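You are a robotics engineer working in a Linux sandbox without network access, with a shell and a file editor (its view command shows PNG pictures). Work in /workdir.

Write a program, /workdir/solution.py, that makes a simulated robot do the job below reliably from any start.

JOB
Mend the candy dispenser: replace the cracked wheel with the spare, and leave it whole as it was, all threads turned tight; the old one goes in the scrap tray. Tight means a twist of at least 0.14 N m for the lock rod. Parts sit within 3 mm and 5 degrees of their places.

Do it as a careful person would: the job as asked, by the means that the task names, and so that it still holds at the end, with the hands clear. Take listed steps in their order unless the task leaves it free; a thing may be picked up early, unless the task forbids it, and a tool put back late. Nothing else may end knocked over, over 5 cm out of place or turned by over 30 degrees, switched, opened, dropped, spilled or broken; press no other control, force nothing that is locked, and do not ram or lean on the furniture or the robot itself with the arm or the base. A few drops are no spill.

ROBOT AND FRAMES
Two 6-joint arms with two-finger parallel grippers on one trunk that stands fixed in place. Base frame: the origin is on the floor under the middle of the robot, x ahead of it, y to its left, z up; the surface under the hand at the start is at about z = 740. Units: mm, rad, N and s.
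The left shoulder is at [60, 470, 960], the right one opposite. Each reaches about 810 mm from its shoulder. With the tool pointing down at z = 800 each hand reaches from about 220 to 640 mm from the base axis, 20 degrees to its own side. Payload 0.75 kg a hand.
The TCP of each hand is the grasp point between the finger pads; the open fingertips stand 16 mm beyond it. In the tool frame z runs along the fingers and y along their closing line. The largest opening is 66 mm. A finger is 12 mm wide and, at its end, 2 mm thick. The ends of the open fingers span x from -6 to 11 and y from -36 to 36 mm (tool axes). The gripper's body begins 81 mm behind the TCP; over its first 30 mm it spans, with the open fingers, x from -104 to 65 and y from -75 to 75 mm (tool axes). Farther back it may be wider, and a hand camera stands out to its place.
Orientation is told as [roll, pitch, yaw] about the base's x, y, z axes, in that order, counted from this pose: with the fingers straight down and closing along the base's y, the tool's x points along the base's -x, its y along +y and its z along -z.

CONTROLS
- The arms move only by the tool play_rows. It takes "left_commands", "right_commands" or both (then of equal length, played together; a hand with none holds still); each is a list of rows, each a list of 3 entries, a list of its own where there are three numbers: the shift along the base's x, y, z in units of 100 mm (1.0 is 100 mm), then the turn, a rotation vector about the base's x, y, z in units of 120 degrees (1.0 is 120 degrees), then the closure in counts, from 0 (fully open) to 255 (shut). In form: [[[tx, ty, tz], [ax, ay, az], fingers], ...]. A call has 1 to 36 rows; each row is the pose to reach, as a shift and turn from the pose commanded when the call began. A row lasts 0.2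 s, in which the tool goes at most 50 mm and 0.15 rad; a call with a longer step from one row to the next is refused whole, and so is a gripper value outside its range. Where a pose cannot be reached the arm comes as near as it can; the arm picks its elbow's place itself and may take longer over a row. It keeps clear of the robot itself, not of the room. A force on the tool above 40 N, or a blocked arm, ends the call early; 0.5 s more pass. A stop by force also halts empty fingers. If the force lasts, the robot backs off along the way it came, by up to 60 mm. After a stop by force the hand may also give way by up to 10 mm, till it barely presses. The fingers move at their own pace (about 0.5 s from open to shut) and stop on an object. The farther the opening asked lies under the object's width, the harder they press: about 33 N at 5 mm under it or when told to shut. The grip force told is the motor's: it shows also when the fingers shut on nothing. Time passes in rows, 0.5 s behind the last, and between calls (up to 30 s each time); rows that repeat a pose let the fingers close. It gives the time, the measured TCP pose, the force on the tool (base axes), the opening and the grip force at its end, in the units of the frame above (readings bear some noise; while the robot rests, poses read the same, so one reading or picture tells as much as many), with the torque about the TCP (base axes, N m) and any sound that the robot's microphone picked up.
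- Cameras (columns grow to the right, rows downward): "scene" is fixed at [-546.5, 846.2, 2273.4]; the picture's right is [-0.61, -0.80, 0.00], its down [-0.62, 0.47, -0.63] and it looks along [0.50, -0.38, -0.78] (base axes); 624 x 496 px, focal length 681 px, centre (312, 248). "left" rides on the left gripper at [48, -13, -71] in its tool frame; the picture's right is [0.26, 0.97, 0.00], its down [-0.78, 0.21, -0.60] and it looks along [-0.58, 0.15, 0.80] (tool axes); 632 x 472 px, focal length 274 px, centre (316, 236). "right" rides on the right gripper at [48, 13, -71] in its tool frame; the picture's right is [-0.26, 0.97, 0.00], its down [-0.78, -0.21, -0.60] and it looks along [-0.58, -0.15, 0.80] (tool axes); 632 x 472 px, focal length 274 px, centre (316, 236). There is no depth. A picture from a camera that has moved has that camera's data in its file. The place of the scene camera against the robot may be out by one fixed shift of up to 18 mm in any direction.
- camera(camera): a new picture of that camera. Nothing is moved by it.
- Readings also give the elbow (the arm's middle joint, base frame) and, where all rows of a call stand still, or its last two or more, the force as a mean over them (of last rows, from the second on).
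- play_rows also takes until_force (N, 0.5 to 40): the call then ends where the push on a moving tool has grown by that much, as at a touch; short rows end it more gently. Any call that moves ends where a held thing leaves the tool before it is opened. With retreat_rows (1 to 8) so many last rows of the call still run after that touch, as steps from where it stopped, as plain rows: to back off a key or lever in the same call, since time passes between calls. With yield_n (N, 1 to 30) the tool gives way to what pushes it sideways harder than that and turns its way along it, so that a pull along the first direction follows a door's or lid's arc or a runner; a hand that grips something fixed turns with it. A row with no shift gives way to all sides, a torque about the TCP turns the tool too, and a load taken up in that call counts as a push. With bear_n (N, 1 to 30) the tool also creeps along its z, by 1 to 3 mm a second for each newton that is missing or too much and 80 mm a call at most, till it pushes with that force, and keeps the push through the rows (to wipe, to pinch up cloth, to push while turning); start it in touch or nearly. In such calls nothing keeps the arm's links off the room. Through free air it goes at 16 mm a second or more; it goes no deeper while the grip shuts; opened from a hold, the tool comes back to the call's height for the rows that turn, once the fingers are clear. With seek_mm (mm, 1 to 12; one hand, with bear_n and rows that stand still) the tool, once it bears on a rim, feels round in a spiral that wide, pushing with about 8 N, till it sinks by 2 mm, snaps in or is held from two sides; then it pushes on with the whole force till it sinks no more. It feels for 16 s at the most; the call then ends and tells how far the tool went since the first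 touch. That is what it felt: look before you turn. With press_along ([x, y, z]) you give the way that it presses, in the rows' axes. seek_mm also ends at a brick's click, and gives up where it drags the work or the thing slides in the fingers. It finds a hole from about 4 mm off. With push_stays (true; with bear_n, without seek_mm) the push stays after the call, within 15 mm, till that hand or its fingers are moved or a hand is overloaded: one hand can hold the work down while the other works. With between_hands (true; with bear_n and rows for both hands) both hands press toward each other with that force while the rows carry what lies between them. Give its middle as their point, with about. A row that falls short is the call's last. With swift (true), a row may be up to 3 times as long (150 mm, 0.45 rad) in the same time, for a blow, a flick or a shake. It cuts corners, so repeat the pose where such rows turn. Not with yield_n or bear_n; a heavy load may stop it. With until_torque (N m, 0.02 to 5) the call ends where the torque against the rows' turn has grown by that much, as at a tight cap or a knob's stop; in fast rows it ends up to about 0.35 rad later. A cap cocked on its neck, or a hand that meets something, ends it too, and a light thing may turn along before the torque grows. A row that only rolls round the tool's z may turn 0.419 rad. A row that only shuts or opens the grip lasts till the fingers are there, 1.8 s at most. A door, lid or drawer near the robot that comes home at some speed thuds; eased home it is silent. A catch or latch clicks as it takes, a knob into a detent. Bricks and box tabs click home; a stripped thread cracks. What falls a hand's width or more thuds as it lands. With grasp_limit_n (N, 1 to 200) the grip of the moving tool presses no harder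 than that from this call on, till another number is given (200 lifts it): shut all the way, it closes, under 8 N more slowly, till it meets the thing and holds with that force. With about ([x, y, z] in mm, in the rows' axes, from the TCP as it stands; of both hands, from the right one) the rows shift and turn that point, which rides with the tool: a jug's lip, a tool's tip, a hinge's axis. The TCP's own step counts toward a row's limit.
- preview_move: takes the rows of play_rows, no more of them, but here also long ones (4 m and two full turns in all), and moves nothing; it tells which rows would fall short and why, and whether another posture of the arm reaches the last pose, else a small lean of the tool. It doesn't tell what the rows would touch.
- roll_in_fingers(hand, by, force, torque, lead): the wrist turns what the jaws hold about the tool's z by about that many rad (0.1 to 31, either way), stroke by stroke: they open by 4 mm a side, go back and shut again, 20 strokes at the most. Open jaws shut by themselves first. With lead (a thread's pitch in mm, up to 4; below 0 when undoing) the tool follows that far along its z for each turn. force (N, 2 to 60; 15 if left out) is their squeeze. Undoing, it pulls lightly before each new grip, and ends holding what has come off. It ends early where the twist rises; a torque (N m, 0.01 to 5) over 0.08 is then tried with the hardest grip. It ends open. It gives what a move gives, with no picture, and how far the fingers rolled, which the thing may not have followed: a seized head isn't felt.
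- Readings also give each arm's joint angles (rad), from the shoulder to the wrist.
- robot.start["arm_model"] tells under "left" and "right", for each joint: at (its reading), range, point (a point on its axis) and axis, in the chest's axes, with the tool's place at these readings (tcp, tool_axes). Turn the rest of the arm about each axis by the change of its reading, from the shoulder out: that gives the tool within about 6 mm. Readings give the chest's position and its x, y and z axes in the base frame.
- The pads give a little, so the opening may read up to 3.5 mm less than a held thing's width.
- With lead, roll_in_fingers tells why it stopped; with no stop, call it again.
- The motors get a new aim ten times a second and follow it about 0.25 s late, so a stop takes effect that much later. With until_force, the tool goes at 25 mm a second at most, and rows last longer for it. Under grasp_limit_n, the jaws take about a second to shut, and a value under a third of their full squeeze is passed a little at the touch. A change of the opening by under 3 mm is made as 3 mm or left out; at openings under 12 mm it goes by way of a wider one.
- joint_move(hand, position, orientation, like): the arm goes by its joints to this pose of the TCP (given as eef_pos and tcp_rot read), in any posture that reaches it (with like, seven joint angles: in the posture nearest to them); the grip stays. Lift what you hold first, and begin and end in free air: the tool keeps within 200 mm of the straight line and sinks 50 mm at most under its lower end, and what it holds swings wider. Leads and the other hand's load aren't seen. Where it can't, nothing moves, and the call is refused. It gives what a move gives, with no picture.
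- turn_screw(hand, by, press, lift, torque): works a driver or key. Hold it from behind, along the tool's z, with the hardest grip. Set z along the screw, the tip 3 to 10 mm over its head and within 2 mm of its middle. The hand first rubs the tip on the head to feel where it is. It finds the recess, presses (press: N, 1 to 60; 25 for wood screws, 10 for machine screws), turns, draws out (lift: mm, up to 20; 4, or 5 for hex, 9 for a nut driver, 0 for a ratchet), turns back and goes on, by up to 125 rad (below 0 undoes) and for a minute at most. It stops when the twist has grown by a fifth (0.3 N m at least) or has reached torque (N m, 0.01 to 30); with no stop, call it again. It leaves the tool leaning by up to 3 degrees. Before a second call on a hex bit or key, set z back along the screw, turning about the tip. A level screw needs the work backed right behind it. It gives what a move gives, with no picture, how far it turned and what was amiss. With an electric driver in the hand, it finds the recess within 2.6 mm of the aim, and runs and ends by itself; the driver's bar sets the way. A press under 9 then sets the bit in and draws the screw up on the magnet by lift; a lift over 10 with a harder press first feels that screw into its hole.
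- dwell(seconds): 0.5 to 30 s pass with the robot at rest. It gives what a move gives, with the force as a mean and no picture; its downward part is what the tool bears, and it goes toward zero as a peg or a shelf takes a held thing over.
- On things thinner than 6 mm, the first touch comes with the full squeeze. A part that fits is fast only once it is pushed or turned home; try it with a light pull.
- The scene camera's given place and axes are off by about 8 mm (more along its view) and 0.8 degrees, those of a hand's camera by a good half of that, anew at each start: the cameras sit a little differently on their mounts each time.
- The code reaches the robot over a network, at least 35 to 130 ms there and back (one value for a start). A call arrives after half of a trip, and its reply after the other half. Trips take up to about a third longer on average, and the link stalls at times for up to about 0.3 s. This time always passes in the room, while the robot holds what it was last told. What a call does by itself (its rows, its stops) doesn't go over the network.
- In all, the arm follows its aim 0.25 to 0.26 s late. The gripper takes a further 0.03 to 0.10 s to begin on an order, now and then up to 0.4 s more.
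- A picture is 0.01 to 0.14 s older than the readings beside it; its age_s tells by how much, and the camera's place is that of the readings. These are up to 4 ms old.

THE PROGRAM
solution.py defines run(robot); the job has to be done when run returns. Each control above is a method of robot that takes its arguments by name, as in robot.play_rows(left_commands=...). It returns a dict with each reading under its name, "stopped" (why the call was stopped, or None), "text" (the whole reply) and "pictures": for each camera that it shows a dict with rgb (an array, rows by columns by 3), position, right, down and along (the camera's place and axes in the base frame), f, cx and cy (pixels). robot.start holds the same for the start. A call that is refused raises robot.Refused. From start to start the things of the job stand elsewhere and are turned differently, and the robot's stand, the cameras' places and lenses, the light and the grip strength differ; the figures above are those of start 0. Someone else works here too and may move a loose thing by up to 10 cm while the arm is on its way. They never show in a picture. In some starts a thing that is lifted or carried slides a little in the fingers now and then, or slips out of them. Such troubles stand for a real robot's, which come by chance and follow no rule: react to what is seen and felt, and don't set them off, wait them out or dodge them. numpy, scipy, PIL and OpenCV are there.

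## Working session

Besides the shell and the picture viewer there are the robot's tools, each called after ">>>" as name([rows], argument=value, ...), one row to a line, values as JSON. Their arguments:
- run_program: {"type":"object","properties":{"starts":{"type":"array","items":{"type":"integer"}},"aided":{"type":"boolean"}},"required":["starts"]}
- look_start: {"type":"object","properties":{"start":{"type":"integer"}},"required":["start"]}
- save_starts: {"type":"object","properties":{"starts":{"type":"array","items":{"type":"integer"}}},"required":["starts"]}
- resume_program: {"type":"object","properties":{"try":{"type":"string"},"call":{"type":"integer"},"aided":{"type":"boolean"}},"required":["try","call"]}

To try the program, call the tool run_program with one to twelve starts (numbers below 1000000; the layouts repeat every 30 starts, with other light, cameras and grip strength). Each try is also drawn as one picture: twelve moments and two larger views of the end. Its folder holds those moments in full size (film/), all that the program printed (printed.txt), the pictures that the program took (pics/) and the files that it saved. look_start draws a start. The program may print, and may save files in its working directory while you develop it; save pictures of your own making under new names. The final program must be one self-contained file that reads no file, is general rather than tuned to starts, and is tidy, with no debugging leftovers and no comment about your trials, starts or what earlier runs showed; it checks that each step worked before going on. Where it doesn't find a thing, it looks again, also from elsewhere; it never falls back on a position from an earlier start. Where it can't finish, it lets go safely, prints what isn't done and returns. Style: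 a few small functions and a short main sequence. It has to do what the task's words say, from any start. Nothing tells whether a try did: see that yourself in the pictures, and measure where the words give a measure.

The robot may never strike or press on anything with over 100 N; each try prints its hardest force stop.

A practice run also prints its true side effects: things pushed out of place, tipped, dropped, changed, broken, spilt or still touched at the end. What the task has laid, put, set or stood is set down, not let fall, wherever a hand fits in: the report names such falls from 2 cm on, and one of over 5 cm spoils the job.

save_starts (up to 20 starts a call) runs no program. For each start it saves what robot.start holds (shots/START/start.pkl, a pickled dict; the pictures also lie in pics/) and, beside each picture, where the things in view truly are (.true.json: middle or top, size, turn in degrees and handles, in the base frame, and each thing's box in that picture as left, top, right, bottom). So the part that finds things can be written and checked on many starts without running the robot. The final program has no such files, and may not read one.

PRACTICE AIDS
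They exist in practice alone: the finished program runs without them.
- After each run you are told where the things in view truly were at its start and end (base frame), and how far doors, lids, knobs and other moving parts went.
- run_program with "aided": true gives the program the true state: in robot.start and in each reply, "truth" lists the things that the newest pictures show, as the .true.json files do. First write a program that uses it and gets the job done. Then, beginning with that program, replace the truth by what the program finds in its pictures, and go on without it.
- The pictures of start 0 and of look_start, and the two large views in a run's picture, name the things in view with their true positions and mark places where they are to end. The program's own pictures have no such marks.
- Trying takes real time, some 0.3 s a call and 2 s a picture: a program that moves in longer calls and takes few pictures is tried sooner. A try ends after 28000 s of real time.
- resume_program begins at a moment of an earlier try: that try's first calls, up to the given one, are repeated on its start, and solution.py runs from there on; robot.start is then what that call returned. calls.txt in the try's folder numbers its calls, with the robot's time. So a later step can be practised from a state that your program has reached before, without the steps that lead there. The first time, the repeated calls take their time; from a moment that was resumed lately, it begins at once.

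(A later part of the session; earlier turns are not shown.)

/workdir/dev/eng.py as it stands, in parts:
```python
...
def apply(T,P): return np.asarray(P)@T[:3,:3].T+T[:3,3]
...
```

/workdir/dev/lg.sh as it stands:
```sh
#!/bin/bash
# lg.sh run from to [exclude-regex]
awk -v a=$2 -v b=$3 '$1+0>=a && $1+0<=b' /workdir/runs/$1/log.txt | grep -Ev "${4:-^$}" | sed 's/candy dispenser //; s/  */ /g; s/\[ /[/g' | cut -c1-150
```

```bash
cd /workdir && dev/lg.sh 030_start4 120 133 | head -40; echo; dev/lg.sh 030_start4 170 245 
```

```text
120 287.7 go 31 [382.6 -18. 869.9][-0.3 -0.1]y54.7 miss [-2.5 1.5 -1.1]
121 287.7 PIC 22 right [382.6 -18. 869.9][-0.3 -0.1]y54.7 err [-0. -0.4 -0.4 0.2 -1. ] 2.1
121 287.7 fit WHEEL_RED (0.79 [414.9 10.8 742.3][-0.3 -0.7]y50.2) d [0.2 0.1 2.3] c0.88
121 287.7 plan right cracked wheel <24> 
121 287.7 plan -> ([-0.4 0. 26.4][16.9 0. ]y0.0 [493. -208.2 744. ][0. 0.]y25.0)
121 287.7 pick right cracked wheel [-0.4 0. 26.4][16.9 0. ]y0.0 
122 291.7 go 10 [408. -0.6 797. ][10.8 13. ]y50.1 miss [0. -1. -0.2]
123 291.7 PIC 23 right [408. -0.6 797. ][10.8 13. ]y50.1 err [0.4 -0.6 -0.6 0.6 -0.9] 3.3
123 291.7 fit WHEEL_RED (0.92 [414.9 8.7 740.4][0.4 0.1]y50.2) d [0.5 0.6 0.4] c0.76
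124 293.3 jaws 41.3 41.0 [409.2 -0.4 796.5][11.2 13.2]y50.9
125 295.9 go 7 [415.7 9.2 767. ][11.2 13.1]y50.7 miss [0.1 0.1 0.5]
126 297.2 TRUE cracked wheel [413. 11. 751. -68. 0.]
126 297.2 jaws 0 22.0 [416.2 10. 767.4][11.4 13.3]y50.6
126 297.2 fetch -> [493. -208.2 744. ][0. 0.]y25.0
126 297.2 locate right scrap tray 
127 301.3 TRUE cracked wheel [388. -92. 856. -86. 18.]
127 301.3 go 12 [394.8 -90.6 872.5][0.1 -0.1]y31.3 miss [0.1 -1. -0.5]
128 301.3 TRUE cracked wheel [388. -92. 857. -86. 18.]
128 301.3 PIC 24 right [394.8 -90.6 872.5][0.1 -0.1]y31.3 err [0.4 -0.6 -0.7 0.4 -1.6] 2.6
128 301.3 fit WHEEL_RED (0.81 [387.3 -95.3 847. ][14.9 9.2]y32.4) d [0.3 -0. 0.3] c0.56
128 301.3 fit TRAY (0.82 [498.4 -212.5 740. ][0.1 0. ]y25.4) d [3.3 10.5 -0. ] c0.58
128 301.3 set_down right [498.4 -212.5 744. ][0. 0.]y25.0 
129 305.6 TRUE cracked wheel [498. -212. 785. -94. 0.]
129 305.6 go 13 [500.9 -213.8 801.5][16.1 7.1]y23.4 miss [2. -1.5 0.6]
130 305.6 PIC 25 right [500.9 -213.8 801.5][16.1 7.1]y23.4 err [0.4 -0.6 -0.7 0.4 -1.6] 2.6
130 305.6 fit WHEEL_RED (0.70 [500.3 -214. 774.6][-0. -0.]y24.3) d [-0.1 -0. 0.1] c0.21
131 308.5 TRUE cracked wheel [497. -211. 755. -93. 0.]
131 308.5 go 8 [500.4 -212.7 771.4][16.4 7.2]y23.4 miss [1.4 -0.4 2.5]
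132 309.8 jaws 41.3 41.8 [499.9 -212.2 771.2][16.2 7.3]y23.3
133 312.0 go 5 [491.2 -217.4 802.1][16.4 7.3]y23.3 miss [0.4 -1.1 0.6]
133 312.0 put_back spare wheel 
133 312.0 fetch left spare wheel <3> 
133 312.0 plan left spare wheel <3> 
133 312.0 plan -> ([-0.8 -2.9 26. ][-0. -0.]y-105.0 [349.5 176.5 810. ][0. 0.]y50.2)
133 312.0 locate left spare wheel 

170 397.2 PIC 33 left [330.9 195.1 962.9][0.3 -0.2]y-45.9 err [-0.4 -0.1 -3.8 1.2 1.2] -1.7
170 397.2 fit DISC_BRIGHT (0.90 [347.7 177.4 833.9][0.3 -0. ]y-69.6) d [-1. 0.6 -0.1] c1.00
170 397.2 sits_home brush disc 
170 397.2 sits_home -> True
170 397.2 put_back globe 
170 397.2 fetch left globe <1> 
170 397.2 plan left globe <1> 
170 397.2 plan -> ([27.7 42.1 89.5][0. -0.]y-30.0 [348. 177.2 834. ][0. 0.]y-0.4)
170 397.2 locate left globe 
171 402.6 go 18 [297.2 426.1 903.1][0.3 0.2]y-10.8 miss [1.1 1.1 1.1]
172 402.6 PIC 34 left [297.2 426.1 903.1][0.3 0.2]y-10.8 err [-0.3 -0.2 -3.8 1.3 1.3] -2.1
172 402.6 fit GLOBE (0.83 [319.4 419.1 739.9][-0.1 -0.2]y29.3) d [3.7 -1.1 -0.1] c0.42
172 402.6 plan left globe <1> 
172 402.6 plan -> ([27.7 42.1 89.5][0. -0.]y-30.0 [348. 177.2 834. ][0. 0.]y-0.4)
172 402.6 pick left globe [27.7 42.1 89.5][0. -0.]y-30.0 
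173 406.4 go 10 [323.7 468.9 860. ][0.1 0.1]y-0.4 miss [1. -0.1 -0.1]
174 406.4 PIC 35 left [323.7 468.9 860. ][0.1 0.1]y-0.4 err [-0.3 -0.3 -3.8 1.3 1. ] -2.0
174 406.4 fit GLOBE (0.85 [320.9 419.5 739.5][-0.2 0.1]y29.6) d [6.6 -4.4 -0.5] c0.35
175 408.1 jaws 23.2 23.2 [323.6 468.6 860.1][0.1 0.1]y-0.4
176 410.3 go 6 [324.4 470. 828.6][0. 0.1]y-0.6 miss [0.4 0. -0.3]
177 411.6 TRUE globe [326. 429. 782. -33. 0.]
177 411.6 jaws 0 2.0 [324.8 470. 828.7][0.1 0.1]y-0.6
177 411.6 fetch -> [348. 177.2 834. ][0. 0.]y-0.4
177 411.6 enter left [348. 177.2 834. ][0. 0.]y-0.4 
178 418.3 TRUE globe [360. 187. 904. -63. 1.]
178 418.3 go 26 [376.4 219. 951.8][0.1 0.2]y-30.8 miss [-0.3 0.3 0.4]
179 418.3 PIC 36 left [376.4 219. 951.8][0.1 0.2]y-30.8 err [-0.3 -0.3 -3.8 1.3 1. ] -2.0
179 418.3 fit GLOBE (0.64 [350.4 177.6 866.4][-0.4 0.1]y-0.7) d [2.9 -0.1 4. ] c0.03
179 418.3 fit DISC_BRIGHT (0.91 [348.4 177.3 833.9][0.1 -0. ]y-69.4) d [0.5 0. -0.1] c1.00
180 420.5 TRUE globe [358. 187. 885. -63. 1.]
180 420.5 go 5 [374.1 218.5 932.4][-0. 0.2]y-30.7 miss [-0.4 -0.2 0.1]
181 422.5 TRUE globe [358. 186. 876. -63. 0.]
181 422.5 go 5 [374.9 218.2 922.9][0.1 0.1]y-30.6 miss [0.4 -0.6 2.6]
182 424.1 go 3 [375. 218.2 922.8][0.3 -0. ]y-30.7 miss [0.5 -0.5 5.5]
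183 425.5 jaws 23.2 23.0 [375. 218. 921.2][0.3 0.1]y-30.7
184 427.6 go 5 [374.6 218.6 949.7][0.2 0.1]y-31.0 miss [-0.3 0.7 -2.1]
184 427.6 locate left globe 
185 430.7 go 9 [329.9 195.7 995.4][0. -0.]y-45.3 miss [-1. 0.6 -0.6]
186 432.1 jaws 66.0 65.5 [329.9 195.8 995.3][0. 0.2]y-45.4
187 432.1 PIC 37 left [329.9 195.8 995.3][0. 0.2]y-45.4 err [-0.3 -0.3 -3.8 1.3 1. ] -2.0
187 432.1 fit DISC_BRIGHT (0.94 [347.6 177.9 834. ][0.5 0. ]y-69.6) d [-0.8 0.6 0. ] c0.99
187 432.1 fit GLOBE (0.73 [347.7 177.7 834.5][-0. -0.1]y-0.3) d [0. -0.3 0.5] c0.19
187 432.1 sits_home globe 
187 432.1 sits_home -> True
187 432.1 put_back lid 
187 432.1 fetch left lid <1> 
187 432.1 plan left lid <1> 
187 432.1 plan -> ([2.1 -2.1 34. ][0. -0.]y-45.0 [347.7 178. 912. ][0. 0.]y-0.9)
187 432.1 locate left lid 
188 437.1 go 16 [460.1 327.8 912.9][0.3 0.2]y-19.7 miss [1.4 0.7 2.9]
189 437.1 PIC 38 left [460.1 327.8 912.9][0.3 0.2]y-19.7 err [-0.3 -0.2 -3.8 1.3 0.8] -2.0
189 437.1 fit LID (0.88 [481.2 318.8 740.7][-0.4 -0.1]y29.2) d [-0.9 0.2 0.7] c0.85
189 437.1 plan left lid <1> 
189 437.1 plan -> ([2.1 -2.1 34. ][0. -0.]y-45.0 [347.7 178. 912. ][0. 0.]y-0.9)
189 437.1 pick left lid [2.1 -2.1 34. ][0. -0.]y-45.0 
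190 440.2 go 7 [483.5 317. 876.2][0.5 -0. ]y-16.1 miss [0.3 -0.8 -0.5]
191 440.2 PIC 39 left [483.5 317. 876.2][0.5 -0. ]y-16.1 err [-0.3 -0.3 -3.9 1.3 0.8] -2.1
191 440.2 fit LID (0.87 [480.9 318.7 740.8][-0.1 -0. ]y29.1) d [-0.1 -0. 0.8] c0.82
192 441.8 jaws 56.7 56.5 [483.5 317.4 876. ][0.5 0.1]y-16.0
193 444.2 go 6 [483.9 316.6 810. ][0.5 0.2]y-15.9 miss [0.3 -1.3 0.3]
194 446.6 go 7 [483.2 317.1 775.7][0.2 0.3]y-15.6 miss [-0.5 -0.8 0.9]
195 448.0 TRUE lid [487. 330. 754. -36. 0.]
195 448.0 TRUE lock rod [487. 329. 790. -119. 0.]
195 448.0 jaws 0 36.8 [483.1 317.3 775.6][0.2 0.4]y-15.6
195 448.0 fetch -> [347.7 178. 912. ][0. 0.]y-0.9
195 448.0 enter left [347.7 178. 912. ][0. 0.]y-0.9 
195 448.0 locate left dispenser 
196 453.6 TRUE lid [458. 328. 1005. -66. 1.]
196 453.6 TRUE lock rod [457. 328. 986. -148. 1.]
196 453.6 go 21 [451.8 314.9 1027.1][-0.4 0.3]y-45.5 miss [0.8 -0.3 -4.9]
197 453.6 PIC 40 left [451.8 314.9 1027.1][-0.4 0.3]y-45.5 err [-0.3 -0.3 -3.9 1.3 0.8] -1.9
197 453.6 fit LID (0.97 [450.3 316.2 992.1][0.6 -0.2]y-0.7) d [0.3 -1.2 -0.2] c0.95
197 453.6 fit DISC_BRIGHT (0.77 [348.4 176.9 834.2][0.1 0. ]y-69.4) d [0.9 -1.1 0.2] c0.98
198 457.6 TRUE lid [358. 188. 948. -66. 0.]
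198 457.6 TRUE lock rod [357. 188. 929. -149. 0.]
198 457.6 go 13 [348.9 177.5 969.1][-0. 0.3]y-45.7 miss [-0.5 1.7 -1.9]
199 457.6 PIC 41 left [348.9 177.5 969.1][-0. 0.3]y-45.7 err [-0.3 -0.3 -3.9 1.3 0.8] -1.9
199 457.6 fit LID (0.99 [347.8 178.8 934.1][0.1 -0.2]y-0.8) d [0. 0. -0.] c0.98
200 459.5 TRUE lid [358. 187. 934. -66. 2.]
200 459.5 TRUE lock rod [358. 187. 915. -144. 1.]
200 459.5 go 4 [349.6 176.2 955.8][0.1 0.2]y-45.5 miss [0.2 0.4 -0.2]
201 461.3 TRUE base [349. 182. 802. -68. 0.]
201 461.3 TRUE spare [359. 187. 821. -68. 0.]
201 461.3 TRUE lid [358. 186. 926. -65. 0.]
201 461.3 TRUE lock rod [358. 186. 914. -144. 0.]
201 461.3 go 4 [349.3 175.8 947.8][0.2 0.2]y-45.5 miss [-0.1 0. 2.7]
202 462.9 TRUE spare [359. 186. 821. -68. 0.]
202 462.9 go 3 [349.3 175.8 947.8][0.2 0.2]y-45.5 miss [-0.1 0. 2.7]
203 464.3 TRUE spare [359. 187. 821. -68. 0.]
203 464.3 jaws 56.7 56.5 [349. 176.2 946.5][0.2 0.2]y-45.5
204 467.3 go 9 [348.5 175.3 1048.6][0.1 0.3]y-45.7 miss [-0.1 -0.7 0.1]
204 467.3 locate left lid 
205 469.7 go 6 [330.6 194.8 1030.8][0. -0.1]y-45.6 miss [-0.2 0. 0.8]
206 471.1 jaws 66.0 65.5 [330.9 194.6 1030.6][0.1 -0.2]y-45.6
207 471.1 PIC 42 left [330.9 194.6 1030.6][0.1 -0.2]y-45.6 err [-0.3 -0.3 -3.9 1.3 0.8] -1.9
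207 471.1 fit LID (0.98 [347.4 177.2 912.3][-0.1 0.1]y-0.7) d [-1. 0.3 0.3] c1.00
207 471.1 sits_home lid 
207 471.1 sits_home -> True
207 471.1 tighten_rod 
207 471.1 reach_for_knob left 
207 471.1 locate left lid 
208 471.1 PIC 43 left [330.8 194.7 1030.5][0.1 -0.2]y-45.6 err [-0.3 -0.2 -3.9 1.3 0.8] -1.8
208 471.1 fit LID (0.98 [347.3 177.4 912.2][-0.1 0. ]y-0.7) d [0. -0. 0.2] c1.00
209 474.2 go 7 [346.5 176. 998.9][-0. -0.3]y-45.7 miss [-0.7 -1.2 1.9]
210 474.2 PIC 44 left [346.5 176. 998.9][-0. -0.3]y-45.7 err [-0.3 -0.2 -3.9 1.3 1. ] -2.0
210 474.2 fit LID (0.98 [347.8 177.3 912.3][0. 0.1]y-1.0) d [0.6 0. 0.3] c1.00
210 474.2 fit KNOB (0.96 [348.4 176.9 945.8][0. 0.1]y-9.2) d [0.3 -0.2 5.6] c0.82
210 474.2 fit KNOB (0.92 [348.3 177. 946. ][0. 0.1]y-9.2) d [0.3 -0.2 2.8] c0.82
210 474.2 fit KNOB (0.90 [348.2 177. 946.2][0. 0.1]y-9.1) d [0.2 -0.1 -0. ] c0.82
211 475.8 jaws 48 47.5 [346.8 175.9 999.1][0.1 -0.2]y-45.4
212 478.4 go 7 [348.4 176.8 963.6][0.1 0.1]y-31.7 miss [0. -0.1 -1.2]
212 478.4 reach_for_knob -> 5.64
213 480.4 twist -2.36 at -2.609 mz 0.04 w 47.5 [348.6 177.1 962.6][-0.1 0.1]y103.4
214 482.0 TRUE spare [359. 186. 821. -68. 0.]
214 482.0 jaws 0 30.5 [348.6 177.1 962.6][-0.1 0.1]y103.4
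215 485.2 TRUE base [349. 183. 802. -68. 0.]
215 485.2 TRUE spare [359. 187. 821. -68. 0.]
215 485.2 TRUE lock rod [358. 186. 913. -53. 0.]
215 485.2 twist 4.71 at 2.098 mz 0.07 w 30.5 [348.1 176.3 961.7][-0.1 -0.1]y-166.4
216 486.8 jaws 48 47.5 [347.5 177.1 960.3][-0.1 0.1]y-166.4
217 490.0 twist -4.71 at -2.604 mz 0.01 w 47.5 [347.2 178.1 960.3][-0.2 0.3]y103.0
218 491.5 TRUE base [348. 182. 802. -68. 0.]
218 491.5 TRUE spare [358. 186. 821. -68. 0.]
218 491.5 jaws 0 30.5 [347.6 178.2 960.4][-0.3 0.3]y103.3
219 494.7 TRUE base [349. 183. 802. -68. 0.]
219 494.7 TRUE spare [359. 186. 821. -68. 0.]
219 494.7 TRUE lid [358. 187. 926. -65. 0.]
219 494.7 TRUE lock rod [358. 186. 912. 37. 0.]
219 494.7 twist 4.71 at 2.102 mz 0.03 w 30.5 [347.1 176.2 959.6][-0.2 -0. ]y-166.6
220 496.3 jaws 48 47.5 [347.5 176.7 959.6][-0.2 -0. ]y-166.5
221 499.5 twist -4.71 at -2.606 mz 0.01 w 47.5 [347.9 177.3 959.7][-0.1 0.2]y103.1
222 501.1 TRUE globe [359. 186. 876. -63. 0.]
222 501.1 jaws 0 30.5 [348.2 177.5 959.8][-0.1 0.2]y103.2
223 504.2 TRUE base [349. 182. 802. -68. 0.]
223 504.2 TRUE lid [358. 186. 926. -65. 0.]
223 504.2 TRUE lock rod [358. 186. 911. 128. 0.]
223 504.2 twist 4.71 at 2.093 mz 0.03 w 30.5 [348.1 176. 958.9][0. 0.]y-166.3
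224 505.8 TRUE base [349. 183. 802. -68. 0.]
224 505.8 jaws 48 47.5 [347.5 177. 958.1][-0. 0.1]y-166.7
225 509.2 twist -4.71 at -2.602 mz -0.06 w 47.5 [347.2 178.9 958. ][-0.4 0.5]y102.9
226 510.7 TRUE base [348. 183. 802. -68. 0.]
226 510.7 TRUE spare [358. 186. 821. -68. 0.]
226 510.7 TRUE globe [358. 186. 876. -63. 0.]
226 510.7 jaws 0 30.5 [347.7 179.2 958.1][-0.5 0.4]y103.2
227 513.9 TRUE base [348. 183. 802. -69. 0.]
227 513.9 TRUE spare [358. 186. 821. -69. 0.]
227 513.9 TRUE brush disc [357. 187. 843. -69. 0.]
227 513.9 TRUE globe [358. 186. 876. -64. 0.]
227 513.9 TRUE lid [358. 186. 926. -66. 0.]
227 513.9 TRUE lock rod [358. 186. 911. -142. 0.]
227 513.9 twist 4.71 at 2.097 mz 0.02 w 30.5 [346.3 175.8 957.5][-0.4 0.2]y-166.5
228 515.5 TRUE spare [358. 187. 821. -69. 0.]
228 515.5 TRUE lock rod [358. 187. 911. -142. 0.]
228 515.5 jaws 48 47.5 [347.5 176.9 957.1][-0. 0.4]y-166.6
229 518.7 twist -4.71 at -2.601 mz -0.07 w 47.5 [348.1 177.4 957.3][-0.4 0.2]y103.0
230 520.3 jaws 0 30.5 [348.1 177.4 957.3][-0.3 0.3]y103.3
231 523.7 TRUE base [348. 184. 802. -70. 0.]
231 523.7 TRUE spare [358. 187. 821. -70. 0.]
231 523.7 TRUE brush disc [357. 187. 843. -70. 0.]
231 523.7 TRUE globe [358. 187. 876. -65. 0.]
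231 523.7 TRUE lid [357. 186. 926. -69. 0.]
231 523.7 TRUE lock rod [358. 187. 910. -52. 0.]
231 523.7 twist 4.71 at 2.089 mz 0.19 w 30.5 [347.9 176.8 956.8][-0.2 0.2]y-166.0
232 525.3 TRUE brush disc [357. 188. 843. -70. 0.]
232 525.3 TRUE lid [357. 187. 926. -69. 0.]
232 525.3 jaws 48 47.5 [347.9 176.9 956.8][-0.2 0.2]y-166.4
233 528.5 twist -4.71 at -2.602 mz -0.01 w 47.5 [348.3 177.4 956.9][-0.2 0.3]y102.9
234 530.1 jaws 0 30.5 [348.2 177.3 956.9][-0.3 0.3]y103.2
235 533.2 TRUE brush disc [357. 188. 843. -71. 0.]
235 533.2 TRUE lid [357. 187. 926. -73. 0.]
235 533.2 TRUE lock rod [358. 188. 909. 38. 0.]
235 533.2 twist 4.71 at 2.093 mz 0.14 w 30.5 [348.5 177.8 956.8][-0.3 0.2]y-166.0
236 534.8 jaws 48 47.5 [348.6 177.9 956.9][-0.2 0.2]y-166.2
237 538.0 twist -4.71 at -2.601 mz -0.07 w 47.5 [348.5 177.8 956.9][-0.2 0.3]y102.9
238 539.6 jaws 0 30.5 [348.4 177.8 956.8][-0.2 0.2]y103.1
239 540.5 TRUE lid [358. 187. 926. -73. 0.]
239 540.5 TRUE lock rod [358. 188. 909. 33. 0.]
239 540.5 twist 0.10 at -2.517 mz 0.05 w 30.5 [348.4 177.7 956.8][-0.2 0.2]y98.1
240 541.5 TRUE lock rod [358. 188. 909. 28. 0.]
240 541.5 twist 0.10 at -2.418 mz 0.04 w 30.5 [348.4 177.7 956.8][-0.2 0.2]y92.4
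241 542.7 TRUE lock rod [358. 188. 909. 22. 0.]
241 542.7 twist 0.10 at -2.314 mz 0.1 w 30.5 [348.3 177.7 956.8][-0.2 0.3]y86.4
242 543.7 TRUE lid [357. 187. 926. -73. 0.]
242 543.7 TRUE lock rod [358. 188. 909. 16. 0.]
242 543.7 twist 0.10 at -2.216 mz 0.04 w 30.5 [348.4 177.7 956.8][-0.1 0.2]y80.8
243 544.7 TRUE globe [358. 187. 876. -66. 0.]
243 544.7 TRUE lock rod [358. 188. 909. 10. 0.]
243 544.7 twist 0.10 at -2.116 mz 0.05 w 30.5 [348.4 177.6 956.8][-0.2 0.3]y75.1
244 545.9 TRUE lid [357. 187. 926. -75. 0.]
244 545.9 TRUE lock rod [358. 188. 909. 5. 0.]
244 545.9 twist 0.10 at -2.017 mz 0.03 w 30.5 [348.4 177.6 956.8][-0.2 0.3]y69.4
245 546.8 TRUE lock rod [358. 188. 909. -1. 0.]
245 546.8 twist 0.10 at -1.919 mz 0.08 w 30.5 [348.4 177.6 956.8][-0.1 0.2]y63.8
```

```bash
cd /workdir && dev/lg.sh 030_start4 245 343 | awk '$3=="twist"{printf "%s:%s/%s ", $1,$6,$8; next}{print}'
```

```text
245 546.8 TRUE lock rod [358. 188. 909. -1. 0.]
245:-1.919/0.08 246 547.8 TRUE lock rod [358. 187. 909. -7. 0.]
246:-1.814/0.03 247 548.8 TRUE lock rod [358. 187. 909. -13. 0.]
247:-1.719/0.1 248 549.8 TRUE lock rod [358. 187. 909. -18. 0.]
248:-1.624/0.14 249 550.8 TRUE lock rod [358. 187. 909. -24. 0.]
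249:-1.522/0.05 250 551.7 TRUE lock rod [358. 187. 909. -30. 0.]
250:-1.419/0.05 251 552.7 TRUE lock rod [358. 187. 909. -35. 0.]
251:-1.326/0.18 252 553.7 TRUE lock rod [358. 187. 909. -37. 0.]
252:-1.297/0.21 253 554.7 TRUE lock rod [358. 187. 909. -38. 0.]
253:-1.269/0.24 254 555.7 TRUE lock rod [358. 187. 909. -40. 0.]
254:-1.233/0.06 255 556.6 TRUE base [348. 184. 802. -71. 0.]
255 556.6 TRUE brush disc [358. 188. 843. -71. 0.]
255 556.6 TRUE lock rod [358. 187. 909. -46. 0.]
255:-1.143/0.26 256 557.6 TRUE lid [357. 187. 926. -76. 0.]
256 557.6 TRUE lock rod [358. 187. 909. -47. 0.]
256:-1.112/0.28 257 558.6 TRUE lock rod [358. 187. 909. -49. 0.]
257:-1.079/0.25 258 559.6 TRUE lock rod [358. 187. 909. -51. 0.]
258:-1.049/0.25 259 560.6 TRUE lock rod [358. 187. 909. -53. 0.]
259:-1.019/0.25 260 561.7 TRUE lock rod [358. 187. 909. -55. 0.]
260:-0.975/0.05 261 562.7 TRUE lock rod [358. 187. 909. -61. 0.]
261:-0.881/0.06 262 563.7 TRUE lock rod [358. 187. 909. -66. 0.]
262:-0.785/0.13 263 564.6 TRUE lock rod [358. 187. 909. -72. 0.]
263:-0.683/0.13 264 565.6 TRUE lock rod [358. 187. 909. -78. 0.]
264:-0.583/0.07 265 566.6 TRUE lock rod [358. 187. 909. -84. 0.]
265:-0.474/0.09 266 567.7 TRUE lock rod [358. 188. 909. -90. 0.]
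266:-0.379/0.12 267 568.6 TRUE lock rod [358. 188. 909. -95. 0.]
267:-0.278/0.05 268 569.6 TRUE lock rod [358. 188. 909. -101. 0.]
268:-0.180/0.11 269 570.6 TRUE lock rod [358. 188. 909. -107. 0.]
269:-0.080/0.11 270 571.6 TRUE lock rod [358. 188. 909. -113. 0.]
270:0.018/0.06 271 572.6 TRUE lock rod [358. 188. 909. -119. 0.]
271:0.123/0.08 272 573.5 TRUE lock rod [358. 188. 909. -124. 0.]
272:0.221/0.08 273 574.5 TRUE lock rod [358. 188. 909. -130. 0.]
273:0.327/0.07 274 575.5 TRUE lock rod [358. 188. 909. -136. 0.]
274:0.425/0.11 275 576.5 TRUE lock rod [358. 188. 909. -142. 0.]
275:0.524/0.08 276 577.6 TRUE lock rod [358. 188. 909. -148. 0.]
276:0.626/0.08 277 578.6 TRUE lock rod [358. 188. 908. -153. 0.]
277:0.724/0.07 278 579.5 TRUE lock rod [358. 188. 908. -159. 0.]
278:0.823/0.08 279 580.5 TRUE lock rod [358. 188. 908. -165. 0.]
279:0.923/0.08 280 581.5 TRUE lock rod [358. 188. 908. -171. 0.]
280:1.027/0.12 281 582.5 TRUE lock rod [358. 188. 908. -176. 0.]
281:1.122/0.11 282 583.5 TRUE lock rod [358. 188. 908. 178. 0.]
282:1.223/0.08 283 584.5 TRUE lock rod [358. 188. 908. 173. 0.]
283:1.319/0.09 284 585.4 TRUE spare [358. 187. 821. -71. 0.]
284 585.4 TRUE lid [357. 187. 926. -77. 0.]
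284 585.4 TRUE lock rod [358. 188. 908. 167. 0.]
284:1.423/0.08 285 586.4 TRUE lock rod [358. 187. 908. 161. 0.]
285:1.521/0.13 286 588.0 TRUE lid [358. 187. 926. -77. 0.]
286 588.0 TRUE lock rod [358. 188. 908. 161. 0.]
286 588.0 jaws 48 47.5 [348.6 177.7 956.7][0. 0.1]y-133.7
287:-2.390/-0.02 288 592.4 TRUE lid [357. 187. 926. -77. 0.]
288 592.4 jaws 0 30.5 [348.1 178.3 956.9][-0.3 0.3]y91.0
289 593.4 TRUE lock rod [358. 188. 908. 156. 0.]
289:-2.296/0.11 290 594.4 TRUE lock rod [358. 188. 908. 150. 0.]
290:-2.203/0.09 291 595.4 TRUE lock rod [358. 188. 908. 144. 0.]
291:-2.101/0.1 292 596.4 TRUE lock rod [358. 188. 908. 139. 0.]
292:-2.006/0.1 293 597.4 TRUE lid [357. 187. 926. -78. 0.]
293 597.4 TRUE lock rod [358. 188. 908. 133. 0.]
293:-1.896/0.04 294 598.3 TRUE lock rod [358. 188. 908. 127. 0.]
294:-1.804/0.12 295 599.3 TRUE lock rod [358. 188. 908. 122. 0.]
295:-1.706/0.07 296 600.3 TRUE lock rod [358. 188. 908. 116. 0.]
296:-1.603/0.04 297 601.3 TRUE lock rod [358. 188. 908. 110. 0.]
297:-1.507/0.13 298 602.3 TRUE lock rod [358. 188. 908. 104. 0.]
298:-1.399/0.14 299 603.3 TRUE lock rod [358. 188. 908. 99. 0.]
299:-1.309/0.14 300 604.2 TRUE lock rod [358. 188. 908. 93. 0.]
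300:-1.205/0.04 301 605.2 TRUE lock rod [358. 188. 908. 87. 0.]
301:-1.103/0.03 302 606.3 TRUE lock rod [358. 188. 908. 82. 0.]
302:-1.008/0.13 303 607.2 TRUE lock rod [358. 188. 908. 76. 0.]
303:-0.913/0.23 304 608.2 TRUE lock rod [358. 188. 908. 75. 0.]
304:-0.891/0.23 305 609.2 TRUE lock rod [358. 188. 908. 73. 0.]
305:-0.859/0.26 306 610.2 TRUE lock rod [358. 188. 908. 71. 0.]
306:-0.817/0.12 307 611.2 TRUE lock rod [358. 188. 908. 64. 0.]
307:-0.712/0.06 308 612.2 TRUE lock rod [358. 188. 908. 59. 0.]
308:-0.618/0.07 309 613.2 TRUE lock rod [358. 188. 908. 53. 0.]
309:-0.519/0.11 310 614.2 TRUE lock rod [358. 188. 908. 47. 0.]
310:-0.414/0.01 311 615.1 TRUE lock rod [358. 188. 908. 42. 0.]
311:-0.317/0.16 312 616.1 TRUE lock rod [358. 188. 908. 40. 0.]
312:-0.285/0.06 313 617.1 TRUE lock rod [358. 188. 908. 34. 0.]
313:-0.188/0.11 314 618.1 TRUE lock rod [358. 188. 908. 28. 0.]
314:-0.084/0.06 315 619.1 TRUE lock rod [358. 188. 908. 23. 0.]
315:0.015/0.11 316 620.0 TRUE lock rod [358. 188. 908. 17. 0.]
316:0.112/0.14 317 621.0 TRUE lock rod [358. 188. 908. 11. 0.]
317:0.213/0.06 318 622.0 TRUE lock rod [358. 188. 908. 5. 0.]
318:0.314/0.09 319 623.0 TRUE lid [357. 187. 926. -79. 0.]
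319 623.0 TRUE lock rod [358. 188. 908. -1. 0.]
319:0.417/0.11 320 624.1 TRUE lock rod [358. 188. 908. -6. 0.]
320:0.514/0.14 321 625.1 TRUE lid [357. 188. 926. -79. 0.]
321 625.1 TRUE lock rod [358. 188. 908. -12. 0.]
321:0.618/0.06 322 626.1 TRUE lock rod [358. 188. 908. -18. 0.]
322:0.714/0.11 323 627.1 TRUE lock rod [358. 188. 908. -23. 0.]
323:0.811/0.2 324 628.0 TRUE lock rod [358. 188. 908. -25. 0.]
324:0.839/0.16 325 629.0 TRUE globe [358. 187. 876. -67. 0.]
325 629.0 TRUE lock rod [358. 188. 908. -27. 0.]
325:0.870/0.22 326 630.0 TRUE lock rod [358. 188. 908. -28. 0.]
326:0.898/0.25 327 631.1 TRUE lock rod [358. 188. 908. -30. 0.]
327:0.926/0.3 328 632.0 TRUE lock rod [358. 188. 908. -31. 0.]
328:0.951/0.25 329 633.0 TRUE lock rod [358. 188. 908. -33. 0.]
329:0.987/0.3 330 634.0 TRUE lock rod [358. 188. 908. -35. 0.]
330:1.012/0.32 331 635.6 jaws 48 47.5 [348.4 177.3 956.5][0. 0.2]y-105.2
332 637.8 go 5 [348.2 176.8 992.5][0.5 -0.2]y-105.8 miss [-0.2 -0.5 1. ]
332 637.8 reach_for_knob left 
332 637.8 locate left lid 
333 642.0 go 15 [330.6 194.7 1028.9][0.2 0.1]y-46.2 miss [0.1 -0.2 -1.1]
334 643.4 jaws 66.0 66.0 [330.7 194.7 1028.9][0.2 0.1]y-46.5
335 643.4 PIC 45 left [330.7 194.7 1028.9][0.2 0.1]y-46.5 err [-0.3 -0.2 -3.9 1.2 0.7] -1.4
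335 643.4 fit LID (0.98 [346.9 178.7 911.9][-0.1 0.1]y-0.7) d [-1.1 1.6 -0.1] c1.00
336 646.3 go 7 [346.4 178.5 998.6][-0.1 0.2]y-45.3 miss [-0.9 0.4 1.6]
337 646.3 PIC 46 left [346.4 178.5 998.6][-0.1 0.2]y-45.3 err [-0.1 -0.3 -3.9 1.1 0.7] -0.6
337 646.3 fit LID (1.00 [347.2 177.9 912.3][0. 0.]y-0.6) d [-0.2 -0.2 0.3] c1.00
337 646.3 fit KNOB (0.75 [347.6 178. 941.3][-0. 0.]y9.3) d [0.3 0. 1.2] c0.83
337 646.3 fit KNOB (0.75 [347.5 178. 941.5][-0. 0.]y9.3) d [0.3 0. -1.7] c0.83
337 646.3 fit KNOB (0.75 [347.4 178. 941.7][-0. 0.]y9.3) d [0.2 0.1 -4.5] c0.83
338 648.1 jaws 48 48.0 [346.5 178. 998.4][-0. 0.2]y-45.5
339 650.7 go 7 [346.7 177.5 958.4][0. 0.2]y-58.4 miss [-0.9 -0.5 -1.9]
340 652.7 go 4 [346.8 177.8 975.9][0.1 0.1]y-58.6 miss [-0.8 -0.2 0.6]
341 654.7 go 4 [347. 177.9 959.9][0.1 0.2]y-59.0 miss [-0.6 -0.1 -0.4]
341 654.7 reach_for_knob -> 1.16
342 656.9 go 5 [346.5 178.6 994.2][0.2 0.3]y-59.3 miss [-0.4 0.7 -0.7]
343 662.5 go 21 [229.6 469.3 1068.8][-0.6 0.2]y-0.3 miss [-0.4 -0.7 -1.2]
343 662.5 END cpu 22.843007596
```

```bash
cd /workdir && cat > solution.py <<'E'
import numpy as np
from scipy.spatial.transform import Rotation as R
L=open('log.txt','w')
def run(robot):
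    S=dict(rep=robot.start,cl=70,cum=0)
    def go(ang,n,**k):
        z=R.from_euler('xyz',S['rep']['left_tcp_rot']).apply([0,0,-1]) if 'z' not in S else S['z']; S['z']=z
        rows=[[[0,0,0],(z*ang*min(i+1,n)/n/np.radians(120)).tolist(),S['cl']] for i in range(n+k.pop('still',1))]
        r=S['rep']=robot.play_rows(left_commands=rows,**k); S['cum']+=ang
        t={t['name']:t for t in r.get('truth',[]) if 'centre' in t}
        print(f"{ang:.2f} q {r['left_joint angles'][6]:.3f} lag {S['cum']-r['left_joint angles'][6]:.3f} {S['cum']+r['left_joint angles'][6]:.3f} mz {r['left_wrist_torque']} w {r['left_width']} z {r['left_eef_pos'][2]}",[(t[n]['yaw'],t[n]['centre'][2]) for n in ('lock rod','candy dispenser base') if n in t],r['stopped'],[(k,r[k]) for k in r if 'sound' in k],file=L,flush=True)
        return r
    def jaws(c): S['cl']=c; go(0,3)
    go(-2.356,6)
    for i in range(7):
        jaws(255); go(4.712,12); jaws(70); go(-4.712,12)
    jaws(255)
    for i in range(47):
        r=go(.1,1,still=3)
    jaws(70); go(-4.712,12); jaws(255)
    for i in range(20):
        r=go(.1,1,still=3)
        if r['left_wrist_torque'][2]>.7: break
    for i in range(30):
        r=go(-.1,1,still=3)
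E
```

```text
(no output)
```

>>> resume_program(try="030_start4", call=212, aided=true)

```text
start 4: the program ran to its end; ended at 686 s after 130 calls; force stops 0; side effects: sm rod is still touched; picture: runs/031_start4/film.png
truly, at the start (base frame, mm): candy dispenser base middle [348.0, 181.0, 802.0], turned -70.0 degrees; spare middle [279.0, 16.0, 751.0], turned -80.0 degrees; brush disc middle [358.0, 185.0, 843.0], turned -70.0 degrees; candy dispenser globe middle [358.0, 185.0, 876.0], turned -70.0 degrees; candy dispenser lid middle [358.0, 185.0, 926.0], turned -70.0 degrees; lock rod middle [358.0, 185.0, 908.0], turned -70.0 degrees; cracked wheel middle [358.0, 185.0, 821.0], turned -70.0 degrees; scrap tray top [481.0, -207.0, 744.0], turned -64.0 degrees; scrap tray middle [481.0, -207.0, 753.0], turned -64.0 degrees
truly, at the end (base frame, mm): candy dispenser base middle [355.0, 186.0, 807.0], turned -130.0 degrees; spare middle [365.0, 177.0, 825.0], turned -130.0 degrees; brush disc middle [366.0, 176.0, 846.0], turned -130.0 degrees; candy dispenser globe middle [368.0, 173.0, 879.0], turned -128.0 degrees; candy dispenser lid middle [370.0, 170.0, 929.0], turned -93.0 degrees; lock rod middle [369.0, 172.0, 911.0], turned -95.0 degrees; cracked wheel middle [497.0, -211.0, 755.0], turned -93.0 degrees; scrap tray top [481.0, -207.0, 744.0], turned -64.0 degrees; leaflet middle [719.0, 236.0, 873.0], turned -100.0 degrees
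```

```bash
cd /workdir && sed 's/None \[\]//' runs/031_start4/log.txt | awk '{ $6=""; print }' | sed -n '1,4p;26,130p'
```

```text
-2.36 q 2.604 lag -4.960  mz [-0.02, -0.06, -0.03] w 47.5 z 960.9 [(-144.0, 914.0), (-68.0, 802.0)]
0.00 q 2.608 lag -4.964  mz [-0.03, 0.32, -0.07] w 30.5 z 961.0 [(-143.0, 914.0), (-68.0, 802.0)]
4.71 q -2.101 lag 4.457  mz [-0.29, -0.41, 0.0] w 30.5 z 960.2 [(-53.0, 913.0), (-68.0, 802.0)]
0.00 q -2.101 lag 4.457  mz [-0.3, -0.19, -0.03] w 47.5 z 960.4 [(-53.0, 913.0), (-68.0, 802.0)]
0.00 q 2.608 lag -4.964  mz [-0.35, -0.48, -0.06] w 30.5 z 956.7 [(37.0, 909.0), (-72.0, 802.0)]
4.71 q -2.101 lag 4.457  mz [-0.52, -0.5, 0.04] w 30.5 z 956.2 [(127.0, 908.0), (-72.0, 802.0)]
0.00 q -2.103 lag 4.459  mz [-0.14, -0.23, 0.01] w 47.5 z 956.3 [(127.0, 908.0), (-72.0, 802.0)]
-4.71 q 2.609 lag -4.965  mz [-0.3, -0.2, -0.01] w 47.5 z 956.1 [(127.0, 908.0), (-72.0, 802.0)]
0.00 q 2.613 lag -4.969  mz [-0.09, -0.41, -0.05] w 30.5 z 956.1 [(127.0, 908.0), (-72.0, 802.0)]
0.10 q 2.522 lag -4.778  mz [-0.2, -0.52, 0.04] w 30.5 z 956.1 [(122.0, 908.0), (-72.0, 802.0)]
0.10 q 2.423 lag -4.579  mz [-0.12, -0.42, 0.11] w 30.5 z 956.2 [(116.0, 908.0), (-72.0, 802.0)]
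0.10 q 2.320 lag -4.376  mz [-0.36, -0.65, 0.01] w 30.5 z 956.2 [(110.0, 908.0), (-72.0, 802.0)]
0.10 q 2.220 lag -4.176  mz [-0.28, -0.56, 0.02] w 30.5 z 956.2 [(104.0, 908.0), (-72.0, 802.0)]
0.10 q 2.117 lag -3.973  mz [-0.3, -0.62, 0.01] w 30.5 z 956.2 [(99.0, 908.0), (-72.0, 802.0)]
0.10 q 2.023 lag -3.779  mz [0.25, -0.06, 0.1] w 30.5 z 956.2 [(93.0, 908.0), (-72.0, 802.0)]
0.10 q 1.922 lag -3.578  mz [0.21, -0.07, 0.07] w 30.5 z 956.2 [(87.0, 908.0), (-72.0, 802.0)]
0.10 q 1.820 lag -3.376  mz [0.0, -0.22, 0.09] w 30.5 z 956.2 [(81.0, 908.0), (-72.0, 802.0)]
0.10 q 1.717 lag -3.173  mz [0.03, -0.04, 0.03] w 30.5 z 956.2 [(75.0, 908.0), (-72.0, 802.0)]
0.10 q 1.618 lag -2.974  mz [-0.18, -0.26, 0.05] w 30.5 z 956.1 [(70.0, 908.0), (-72.0, 802.0)]
0.10 q 1.518 lag -2.774  mz [-0.2, -0.31, 0.02] w 30.5 z 956.1 [(64.0, 908.0), (-72.0, 802.0)]
0.10 q 1.419 lag -2.575  mz [0.15, 0.04, 0.05] w 30.5 z 956.1 [(58.0, 908.0), (-72.0, 802.0)]
0.10 q 1.316 lag -2.372  mz [0.01, -0.02, 0.04] w 30.5 z 956.1 [(52.0, 908.0), (-72.0, 802.0)]
0.10 q 1.220 lag -2.176  mz [0.01, -0.02, 0.06] w 30.5 z 956.1 [(47.0, 908.0), (-72.0, 802.0)]
0.10 q 1.119 lag -1.975  mz [-0.06, -0.1, 0.07] w 30.5 z 956.0 [(41.0, 908.0), (-72.0, 802.0)]
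0.10 q 1.018 lag -1.774  mz [0.26, 0.25, 0.1] w 30.5 z 956.0 [(35.0, 908.0), (-72.0, 802.0)]
0.10 q 0.918 lag -1.574  mz [-0.07, -0.09, 0.07] w 30.5 z 956.0 [(29.0, 908.0), (-72.0, 802.0)]
0.10 q 0.822 lag -1.378  mz [0.21, 0.18, 0.06] w 30.5 z 956.0 [(24.0, 908.0), (-72.0, 802.0)]
0.10 q 0.721 lag -1.177  mz [0.2, 0.08, 0.01] w 30.5 z 956.0 [(18.0, 908.0), (-72.0, 802.0)]
0.10 q 0.613 lag -0.969  mz [0.41, 0.13, 0.03] w 30.5 z 955.9 [(12.0, 908.0), (-72.0, 802.0)]
0.10 q 0.515 lag -0.771  mz [0.36, -0.02, 0.01] w 30.5 z 955.9 [(6.0, 908.0), (-72.0, 802.0)]
0.10 q 0.414 lag -0.570  mz [-0.01, -0.39, 0.04] w 30.5 z 955.9 [(0.0, 908.0), (-72.0, 802.0)]
0.10 q 0.309 lag -0.365  mz [0.37, 0.02, 0.01] w 30.5 z 955.8 [(-6.0, 908.0), (-72.0, 802.0)]
0.10 q 0.208 lag -0.164  mz [0.46, 0.05, 0.05] w 30.5 z 955.8 [(-11.0, 908.0), (-72.0, 802.0)]
0.10 q 0.113 lag 0.031  mz [0.5, 0.22, 0.14] w 30.5 z 955.7 [(-17.0, 908.0), (-72.0, 802.0)]
0.10 q 0.021 lag 0.223  mz [-0.01, -0.46, 0.05] w 30.5 z 955.7 [(-22.0, 908.0), (-72.0, 802.0)]
0.10 q -0.079 lag 0.423  mz [0.01, -0.51, 0.17] w 30.5 z 955.7 [(-27.0, 908.0), (-72.0, 802.0)]
0.10 q -0.178 lag 0.622  mz [0.06, -0.48, 0.19] w 30.5 z 955.7 [(-33.0, 908.0), (-72.0, 802.0)]
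0.10 q -0.272 lag 0.816  mz [0.1, -0.38, 0.24] w 30.5 z 955.7 [(-38.0, 908.0), (-72.0, 802.0)]
0.10 q -0.358 lag 1.002  mz [0.27, -0.08, 0.48] w 30.5 z 955.6 [(-42.0, 908.0), (-72.0, 802.0)]
0.10 q -0.447 lag 1.191  mz [0.21, -0.08, 0.76] w 31.0 z 955.6 [(-42.0, 908.0), (-72.0, 802.0)]
0.10 q -0.552 lag 1.396  mz [0.02, -0.01, 0.72] w 31.8 z 955.9 [(-44.0, 908.0), (-74.0, 802.0)]
0.10 q -0.651 lag 1.595  mz [-0.28, -0.4, 0.65] w 32.0 z 955.8 [(-45.0, 908.0), (-75.0, 802.0)]
0.10 q -0.757 lag 1.801  mz [-0.18, -0.35, 0.59] w 32.5 z 955.9 [(-46.0, 908.0), (-76.0, 802.0)]
0.10 q -0.880 lag 2.024  mz [0.05, -0.25, 0.25] w 31.5 z 956.0 [(-46.0, 908.0), (-76.0, 802.0)]
0.10 q -0.981 lag 2.225  mz [0.12, 0.06, 0.3] w 30.5 z 956.1 [(-46.0, 908.0), (-76.0, 802.0)]
0.10 q -1.084 lag 2.428  mz [0.1, -0.05, 0.22] w 30.2 z 956.3 [(-49.0, 908.0), (-79.0, 802.0)]
0.10 q -1.164 lag 2.608  mz [-0.08, -0.16, 0.4] w 30.0 z 956.5 [(-50.0, 908.0), (-80.0, 802.0)]
0.10 q -1.265 lag 2.809  mz [-0.24, -0.61, 0.43] w 30.0 z 956.9 [(-51.0, 908.0), (-81.0, 803.0)]
0.10 q -1.393 lag 3.037  mz [0.04, -0.28, 0.1] w 29.5 z 957.1 [(-56.0, 909.0), (-86.0, 803.0)]
0.10 q -1.494 lag 3.238  mz [-0.19, -0.39, 0.07] w 29.5 z 957.3 [(-62.0, 909.0), (-92.0, 803.0)]
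0.10 q -1.590 lag 3.434  mz [-0.3, -0.33, 0.04] w 29.5 z 957.3 [(-67.0, 909.0), (-97.0, 803.0)]
0.10 q -1.672 lag 3.616  mz [-0.45, -0.44, 0.3] w 29.5 z 957.3 [(-72.0, 909.0), (-102.0, 803.0)]
0.10 q -1.787 lag 3.831  mz [-0.16, -0.34, 0.07] w 29.2 z 956.4 [(-79.0, 908.0), (-109.0, 803.0)]
0.10 q -1.880 lag 4.024  mz [-0.06, -0.11, 0.19] w 29.0 z 956.4 [(-83.0, 908.0), (-113.0, 803.0)]
0.10 q -1.972 lag 4.216  mz [0.11, 0.13, 0.39] w 29.0 z 955.9 [(-87.0, 908.0), (-117.0, 802.0)]
0.10 q -2.101 lag 4.445  mz [0.14, 0.3, -0.07] w 24.5 z 957.0 [(-83.0, 908.0), (-117.0, 802.0)]
0.00 q -2.096 lag 4.440  mz [-0.31, -0.22, -0.04] w 47.5 z 957.1 [(-83.0, 908.0), (-117.0, 802.0)]
-4.71 q 2.597 lag -4.965  mz [-0.27, 0.04, -0.39] w 47.8 z 960.5 [(-78.0, 911.0), (-112.0, 806.0)]
0.00 q 2.621 lag -4.989  mz [0.1, 0.05, -0.03] w 0.0 z 962.9 [(-81.0, 913.0), (-116.0, 809.0)]
0.10 q 2.525 lag -4.793  mz [-0.07, -0.05, -0.02] w 0.0 z 962.9 [(-82.0, 913.0), (-117.0, 809.0)]
0.10 q 2.424 lag -4.592  mz [0.15, 0.37, 0.06] w 0.0 z 962.8 [(-83.0, 913.0), (-118.0, 809.0)]
0.10 q 2.328 lag -4.396  mz [0.06, 0.02, 0.02] w 0.0 z 962.8 [(-84.0, 913.0), (-119.0, 809.0)]
0.10 q 2.227 lag -4.195  mz [-0.05, -0.02, 0.02] w 0.0 z 962.8 [(-84.0, 913.0), (-120.0, 808.0)]
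0.10 q 2.126 lag -3.994  mz [0.16, 0.31, 0.02] w 0.0 z 962.6 [(-85.0, 913.0), (-120.0, 808.0)]
0.10 q 2.023 lag -3.791  mz [0.16, 0.14, 0.05] w 0.0 z 962.5 [(-86.0, 913.0), (-121.0, 808.0)]
0.10 q 1.930 lag -3.598  mz [0.03, 0.04, 0.0] w 0.0 z 962.5 [(-87.0, 912.0), (-122.0, 808.0)]
0.10 q 1.827 lag -3.395  mz [0.1, 0.12, 0.04] w 0.0 z 962.4 [(-88.0, 912.0), (-123.0, 808.0)]
0.10 q 1.731 lag -3.199  mz [0.12, 0.07, 0.06] w 0.0 z 962.4 [(-88.0, 912.0), (-124.0, 807.0)]
0.10 q 1.625 lag -2.993  mz [0.12, 0.22, 0.01] w 0.0 z 962.2 [(-89.0, 912.0), (-124.0, 807.0)]
0.10 q 1.527 lag -2.795  mz [-0.01, 0.0, 0.04] w 0.0 z 962.1 [(-90.0, 912.0), (-125.0, 807.0)]
0.10 q 1.429 lag -2.597  mz [0.01, -0.01, 0.02] w 0.0 z 962.0 [(-90.0, 912.0), (-125.0, 807.0)]
0.10 q 1.323 lag -2.391  mz [-0.09, -0.05, -0.02] w 0.0 z 961.9 [(-90.0, 912.0), (-126.0, 806.0)]
0.10 q 1.225 lag -2.193  mz [0.0, 0.15, 0.06] w 0.0 z 961.7 [(-90.0, 911.0), (-126.0, 806.0)]
0.10 q 1.124 lag -1.992  mz [0.28, 0.23, 0.02] w 0.0 z 961.7 [(-90.0, 911.0), (-126.0, 806.0)]
0.10 q 1.021 lag -1.789  mz [0.32, 0.24, -0.01] w 0.0 z 961.4 [(-90.0, 911.0), (-126.0, 806.0)]
0.10 q 0.929 lag -1.597  mz [0.06, 0.0, 0.04] w 0.0 z 961.6 [(-90.0, 911.0), (-126.0, 805.0)]
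0.10 q 0.826 lag -1.394  mz [0.11, 0.02, 0.05] w 0.0 z 961.8 [(-90.0, 911.0), (-126.0, 805.0)]
0.10 q 0.719 lag -1.187  mz [0.12, 0.03, 0.03] w 0.0 z 962.1 [(-90.0, 911.0), (-126.0, 805.0)]
0.10 q 0.623 lag -0.991  mz [0.01, -0.08, 0.01] w 0.0 z 962.2 [(-90.0, 911.0), (-125.0, 805.0)]
-0.10 q 0.709 lag -1.177  mz [-0.27, -0.2, -0.11] w 0.0 z 962.2 [(-90.0, 911.0), (-125.0, 805.0)]
-0.10 q 0.806 lag -1.374  mz [-0.24, -0.17, -0.17] w 0.0 z 962.2 [(-90.0, 911.0), (-125.0, 805.0)]
-0.10 q 0.913 lag -1.581  mz [-0.13, -0.02, -0.11] w 0.0 z 962.3 [(-90.0, 911.0), (-125.0, 805.0)]
-0.10 q 1.014 lag -1.782  mz [-0.24, 0.06, -0.14] w 0.0 z 962.4 [(-90.0, 911.0), (-125.0, 806.0)]
-0.10 q 1.112 lag -1.980  mz [-0.35, -0.17, -0.15] w 0.0 z 962.4 [(-90.0, 911.0), (-125.0, 806.0)]
-0.10 q 1.213 lag -2.181  mz [0.03, -0.06, -0.14] w 0.0 z 962.5 [(-90.0, 911.0), (-125.0, 806.0)]
-0.10 q 1.312 lag -2.380  mz [-0.3, -0.24, -0.11] w 0.0 z 962.6 [(-90.0, 912.0), (-126.0, 807.0)]
-0.10 q 1.415 lag -2.583  mz [-0.26, -0.28, -0.11] w 0.0 z 962.6 [(-91.0, 912.0), (-126.0, 807.0)]
-0.10 q 1.518 lag -2.786  mz [0.06, -0.04, -0.08] w 0.0 z 962.6 [(-91.0, 912.0), (-126.0, 807.0)]
-0.10 q 1.616 lag -2.984  mz [0.02, -0.14, -0.08] w 0.0 z 962.6 [(-91.0, 912.0), (-127.0, 807.0)]
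-0.10 q 1.716 lag -3.184  mz [0.04, 0.0, -0.08] w 0.0 z 962.6 [(-92.0, 912.0), (-127.0, 807.0)]
-0.10 q 1.824 lag -3.392  mz [0.05, -0.09, -0.09] w 0.0 z 962.6 [(-93.0, 912.0), (-128.0, 807.0)]
-0.10 q 1.918 lag -3.586  mz [0.05, -0.09, -0.06] w 0.0 z 962.2 [(-93.0, 912.0), (-128.0, 807.0)]
-0.10 q 2.021 lag -3.789  mz [-0.07, -0.23, -0.1] w 0.0 z 962.2 [(-93.0, 912.0), (-128.0, 807.0)]
-0.10 q 2.119 lag -3.987  mz [0.05, -0.11, -0.12] w 0.0 z 962.1 [(-93.0, 912.0), (-129.0, 807.0)]
-0.10 q 2.218 lag -4.186  mz [-0.3, -0.24, -0.09] w 0.0 z 962.1 [(-94.0, 912.0), (-129.0, 807.0)]
-0.10 q 2.318 lag -4.386  mz [-0.03, -0.14, -0.1] w 0.0 z 962.1 [(-94.0, 912.0), (-129.0, 807.0)]
-0.10 q 2.423 lag -4.591  mz [-0.15, -0.28, -0.06] w 0.0 z 961.9 [(-95.0, 912.0), (-130.0, 807.0)]
-0.10 q 2.515 lag -4.783  mz [0.04, -0.09, -0.05] w 0.0 z 961.9 [(-95.0, 912.0), (-130.0, 807.0)]
-0.10 q 2.620 lag -4.988  mz [-0.27, -0.18, -0.04] w 0.0 z 961.8 [(-95.0, 912.0), (-130.0, 807.0)]
-0.10 q 2.716 lag -5.184  mz [0.05, 0.19, -0.07] w 0.0 z 961.8 [(-95.0, 912.0), (-130.0, 807.0)]
-0.10 q 2.813 lag -5.381  mz [-0.23, -0.36, -0.11] w 0.0 z 961.8 [(-95.0, 912.0), (-130.0, 807.0)]
-0.10 q 2.913 lag -5.581  mz [0.0, 0.07, -0.1] w 0.0 z 961.8 [(-95.0, 912.0), (-130.0, 807.0)]
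-0.10 q 3.011 lag -5.779  mz [0.12, 0.14, -0.02] w 0.0 z 961.8 [(-95.0, 912.0), (-130.0, 807.0)]
-0.10 q 3.051 lag -5.919  mz [0.0, -0.16, -0.07] w 0.0 z 961.7 [(-95.0, 912.0), (-130.0, 807.0)]
-0.10 q 3.053 lag -6.021  mz [0.25, 0.1, -0.05] w 0.0 z 961.5 [(-95.0, 912.0), (-130.0, 807.0)]
-0.10 q 3.054 lag -6.122  mz [0.14, 0.09, -0.01] w 0.0 z 961.3 [(-95.0, 912.0), (-130.0, 807.0)]
-0.10 q 3.058 lag -6.226  mz [-0.05, -0.12, -0.09] w 0.0 z 960.7 [(-95.0, 911.0), (-130.0, 807.0)]
-0.10 q 3.058 lag -6.326  mz [0.07, -0.12, -0.04] w 0.0 z 960.6 [(-95.0, 911.0), (-130.0, 807.0)]
-0.10 q 3.056 lag -6.424  mz [0.31, 0.16, 0.01] w 0.0 z 960.5 [(-95.0, 911.0), (-130.0, 807.0)]
```

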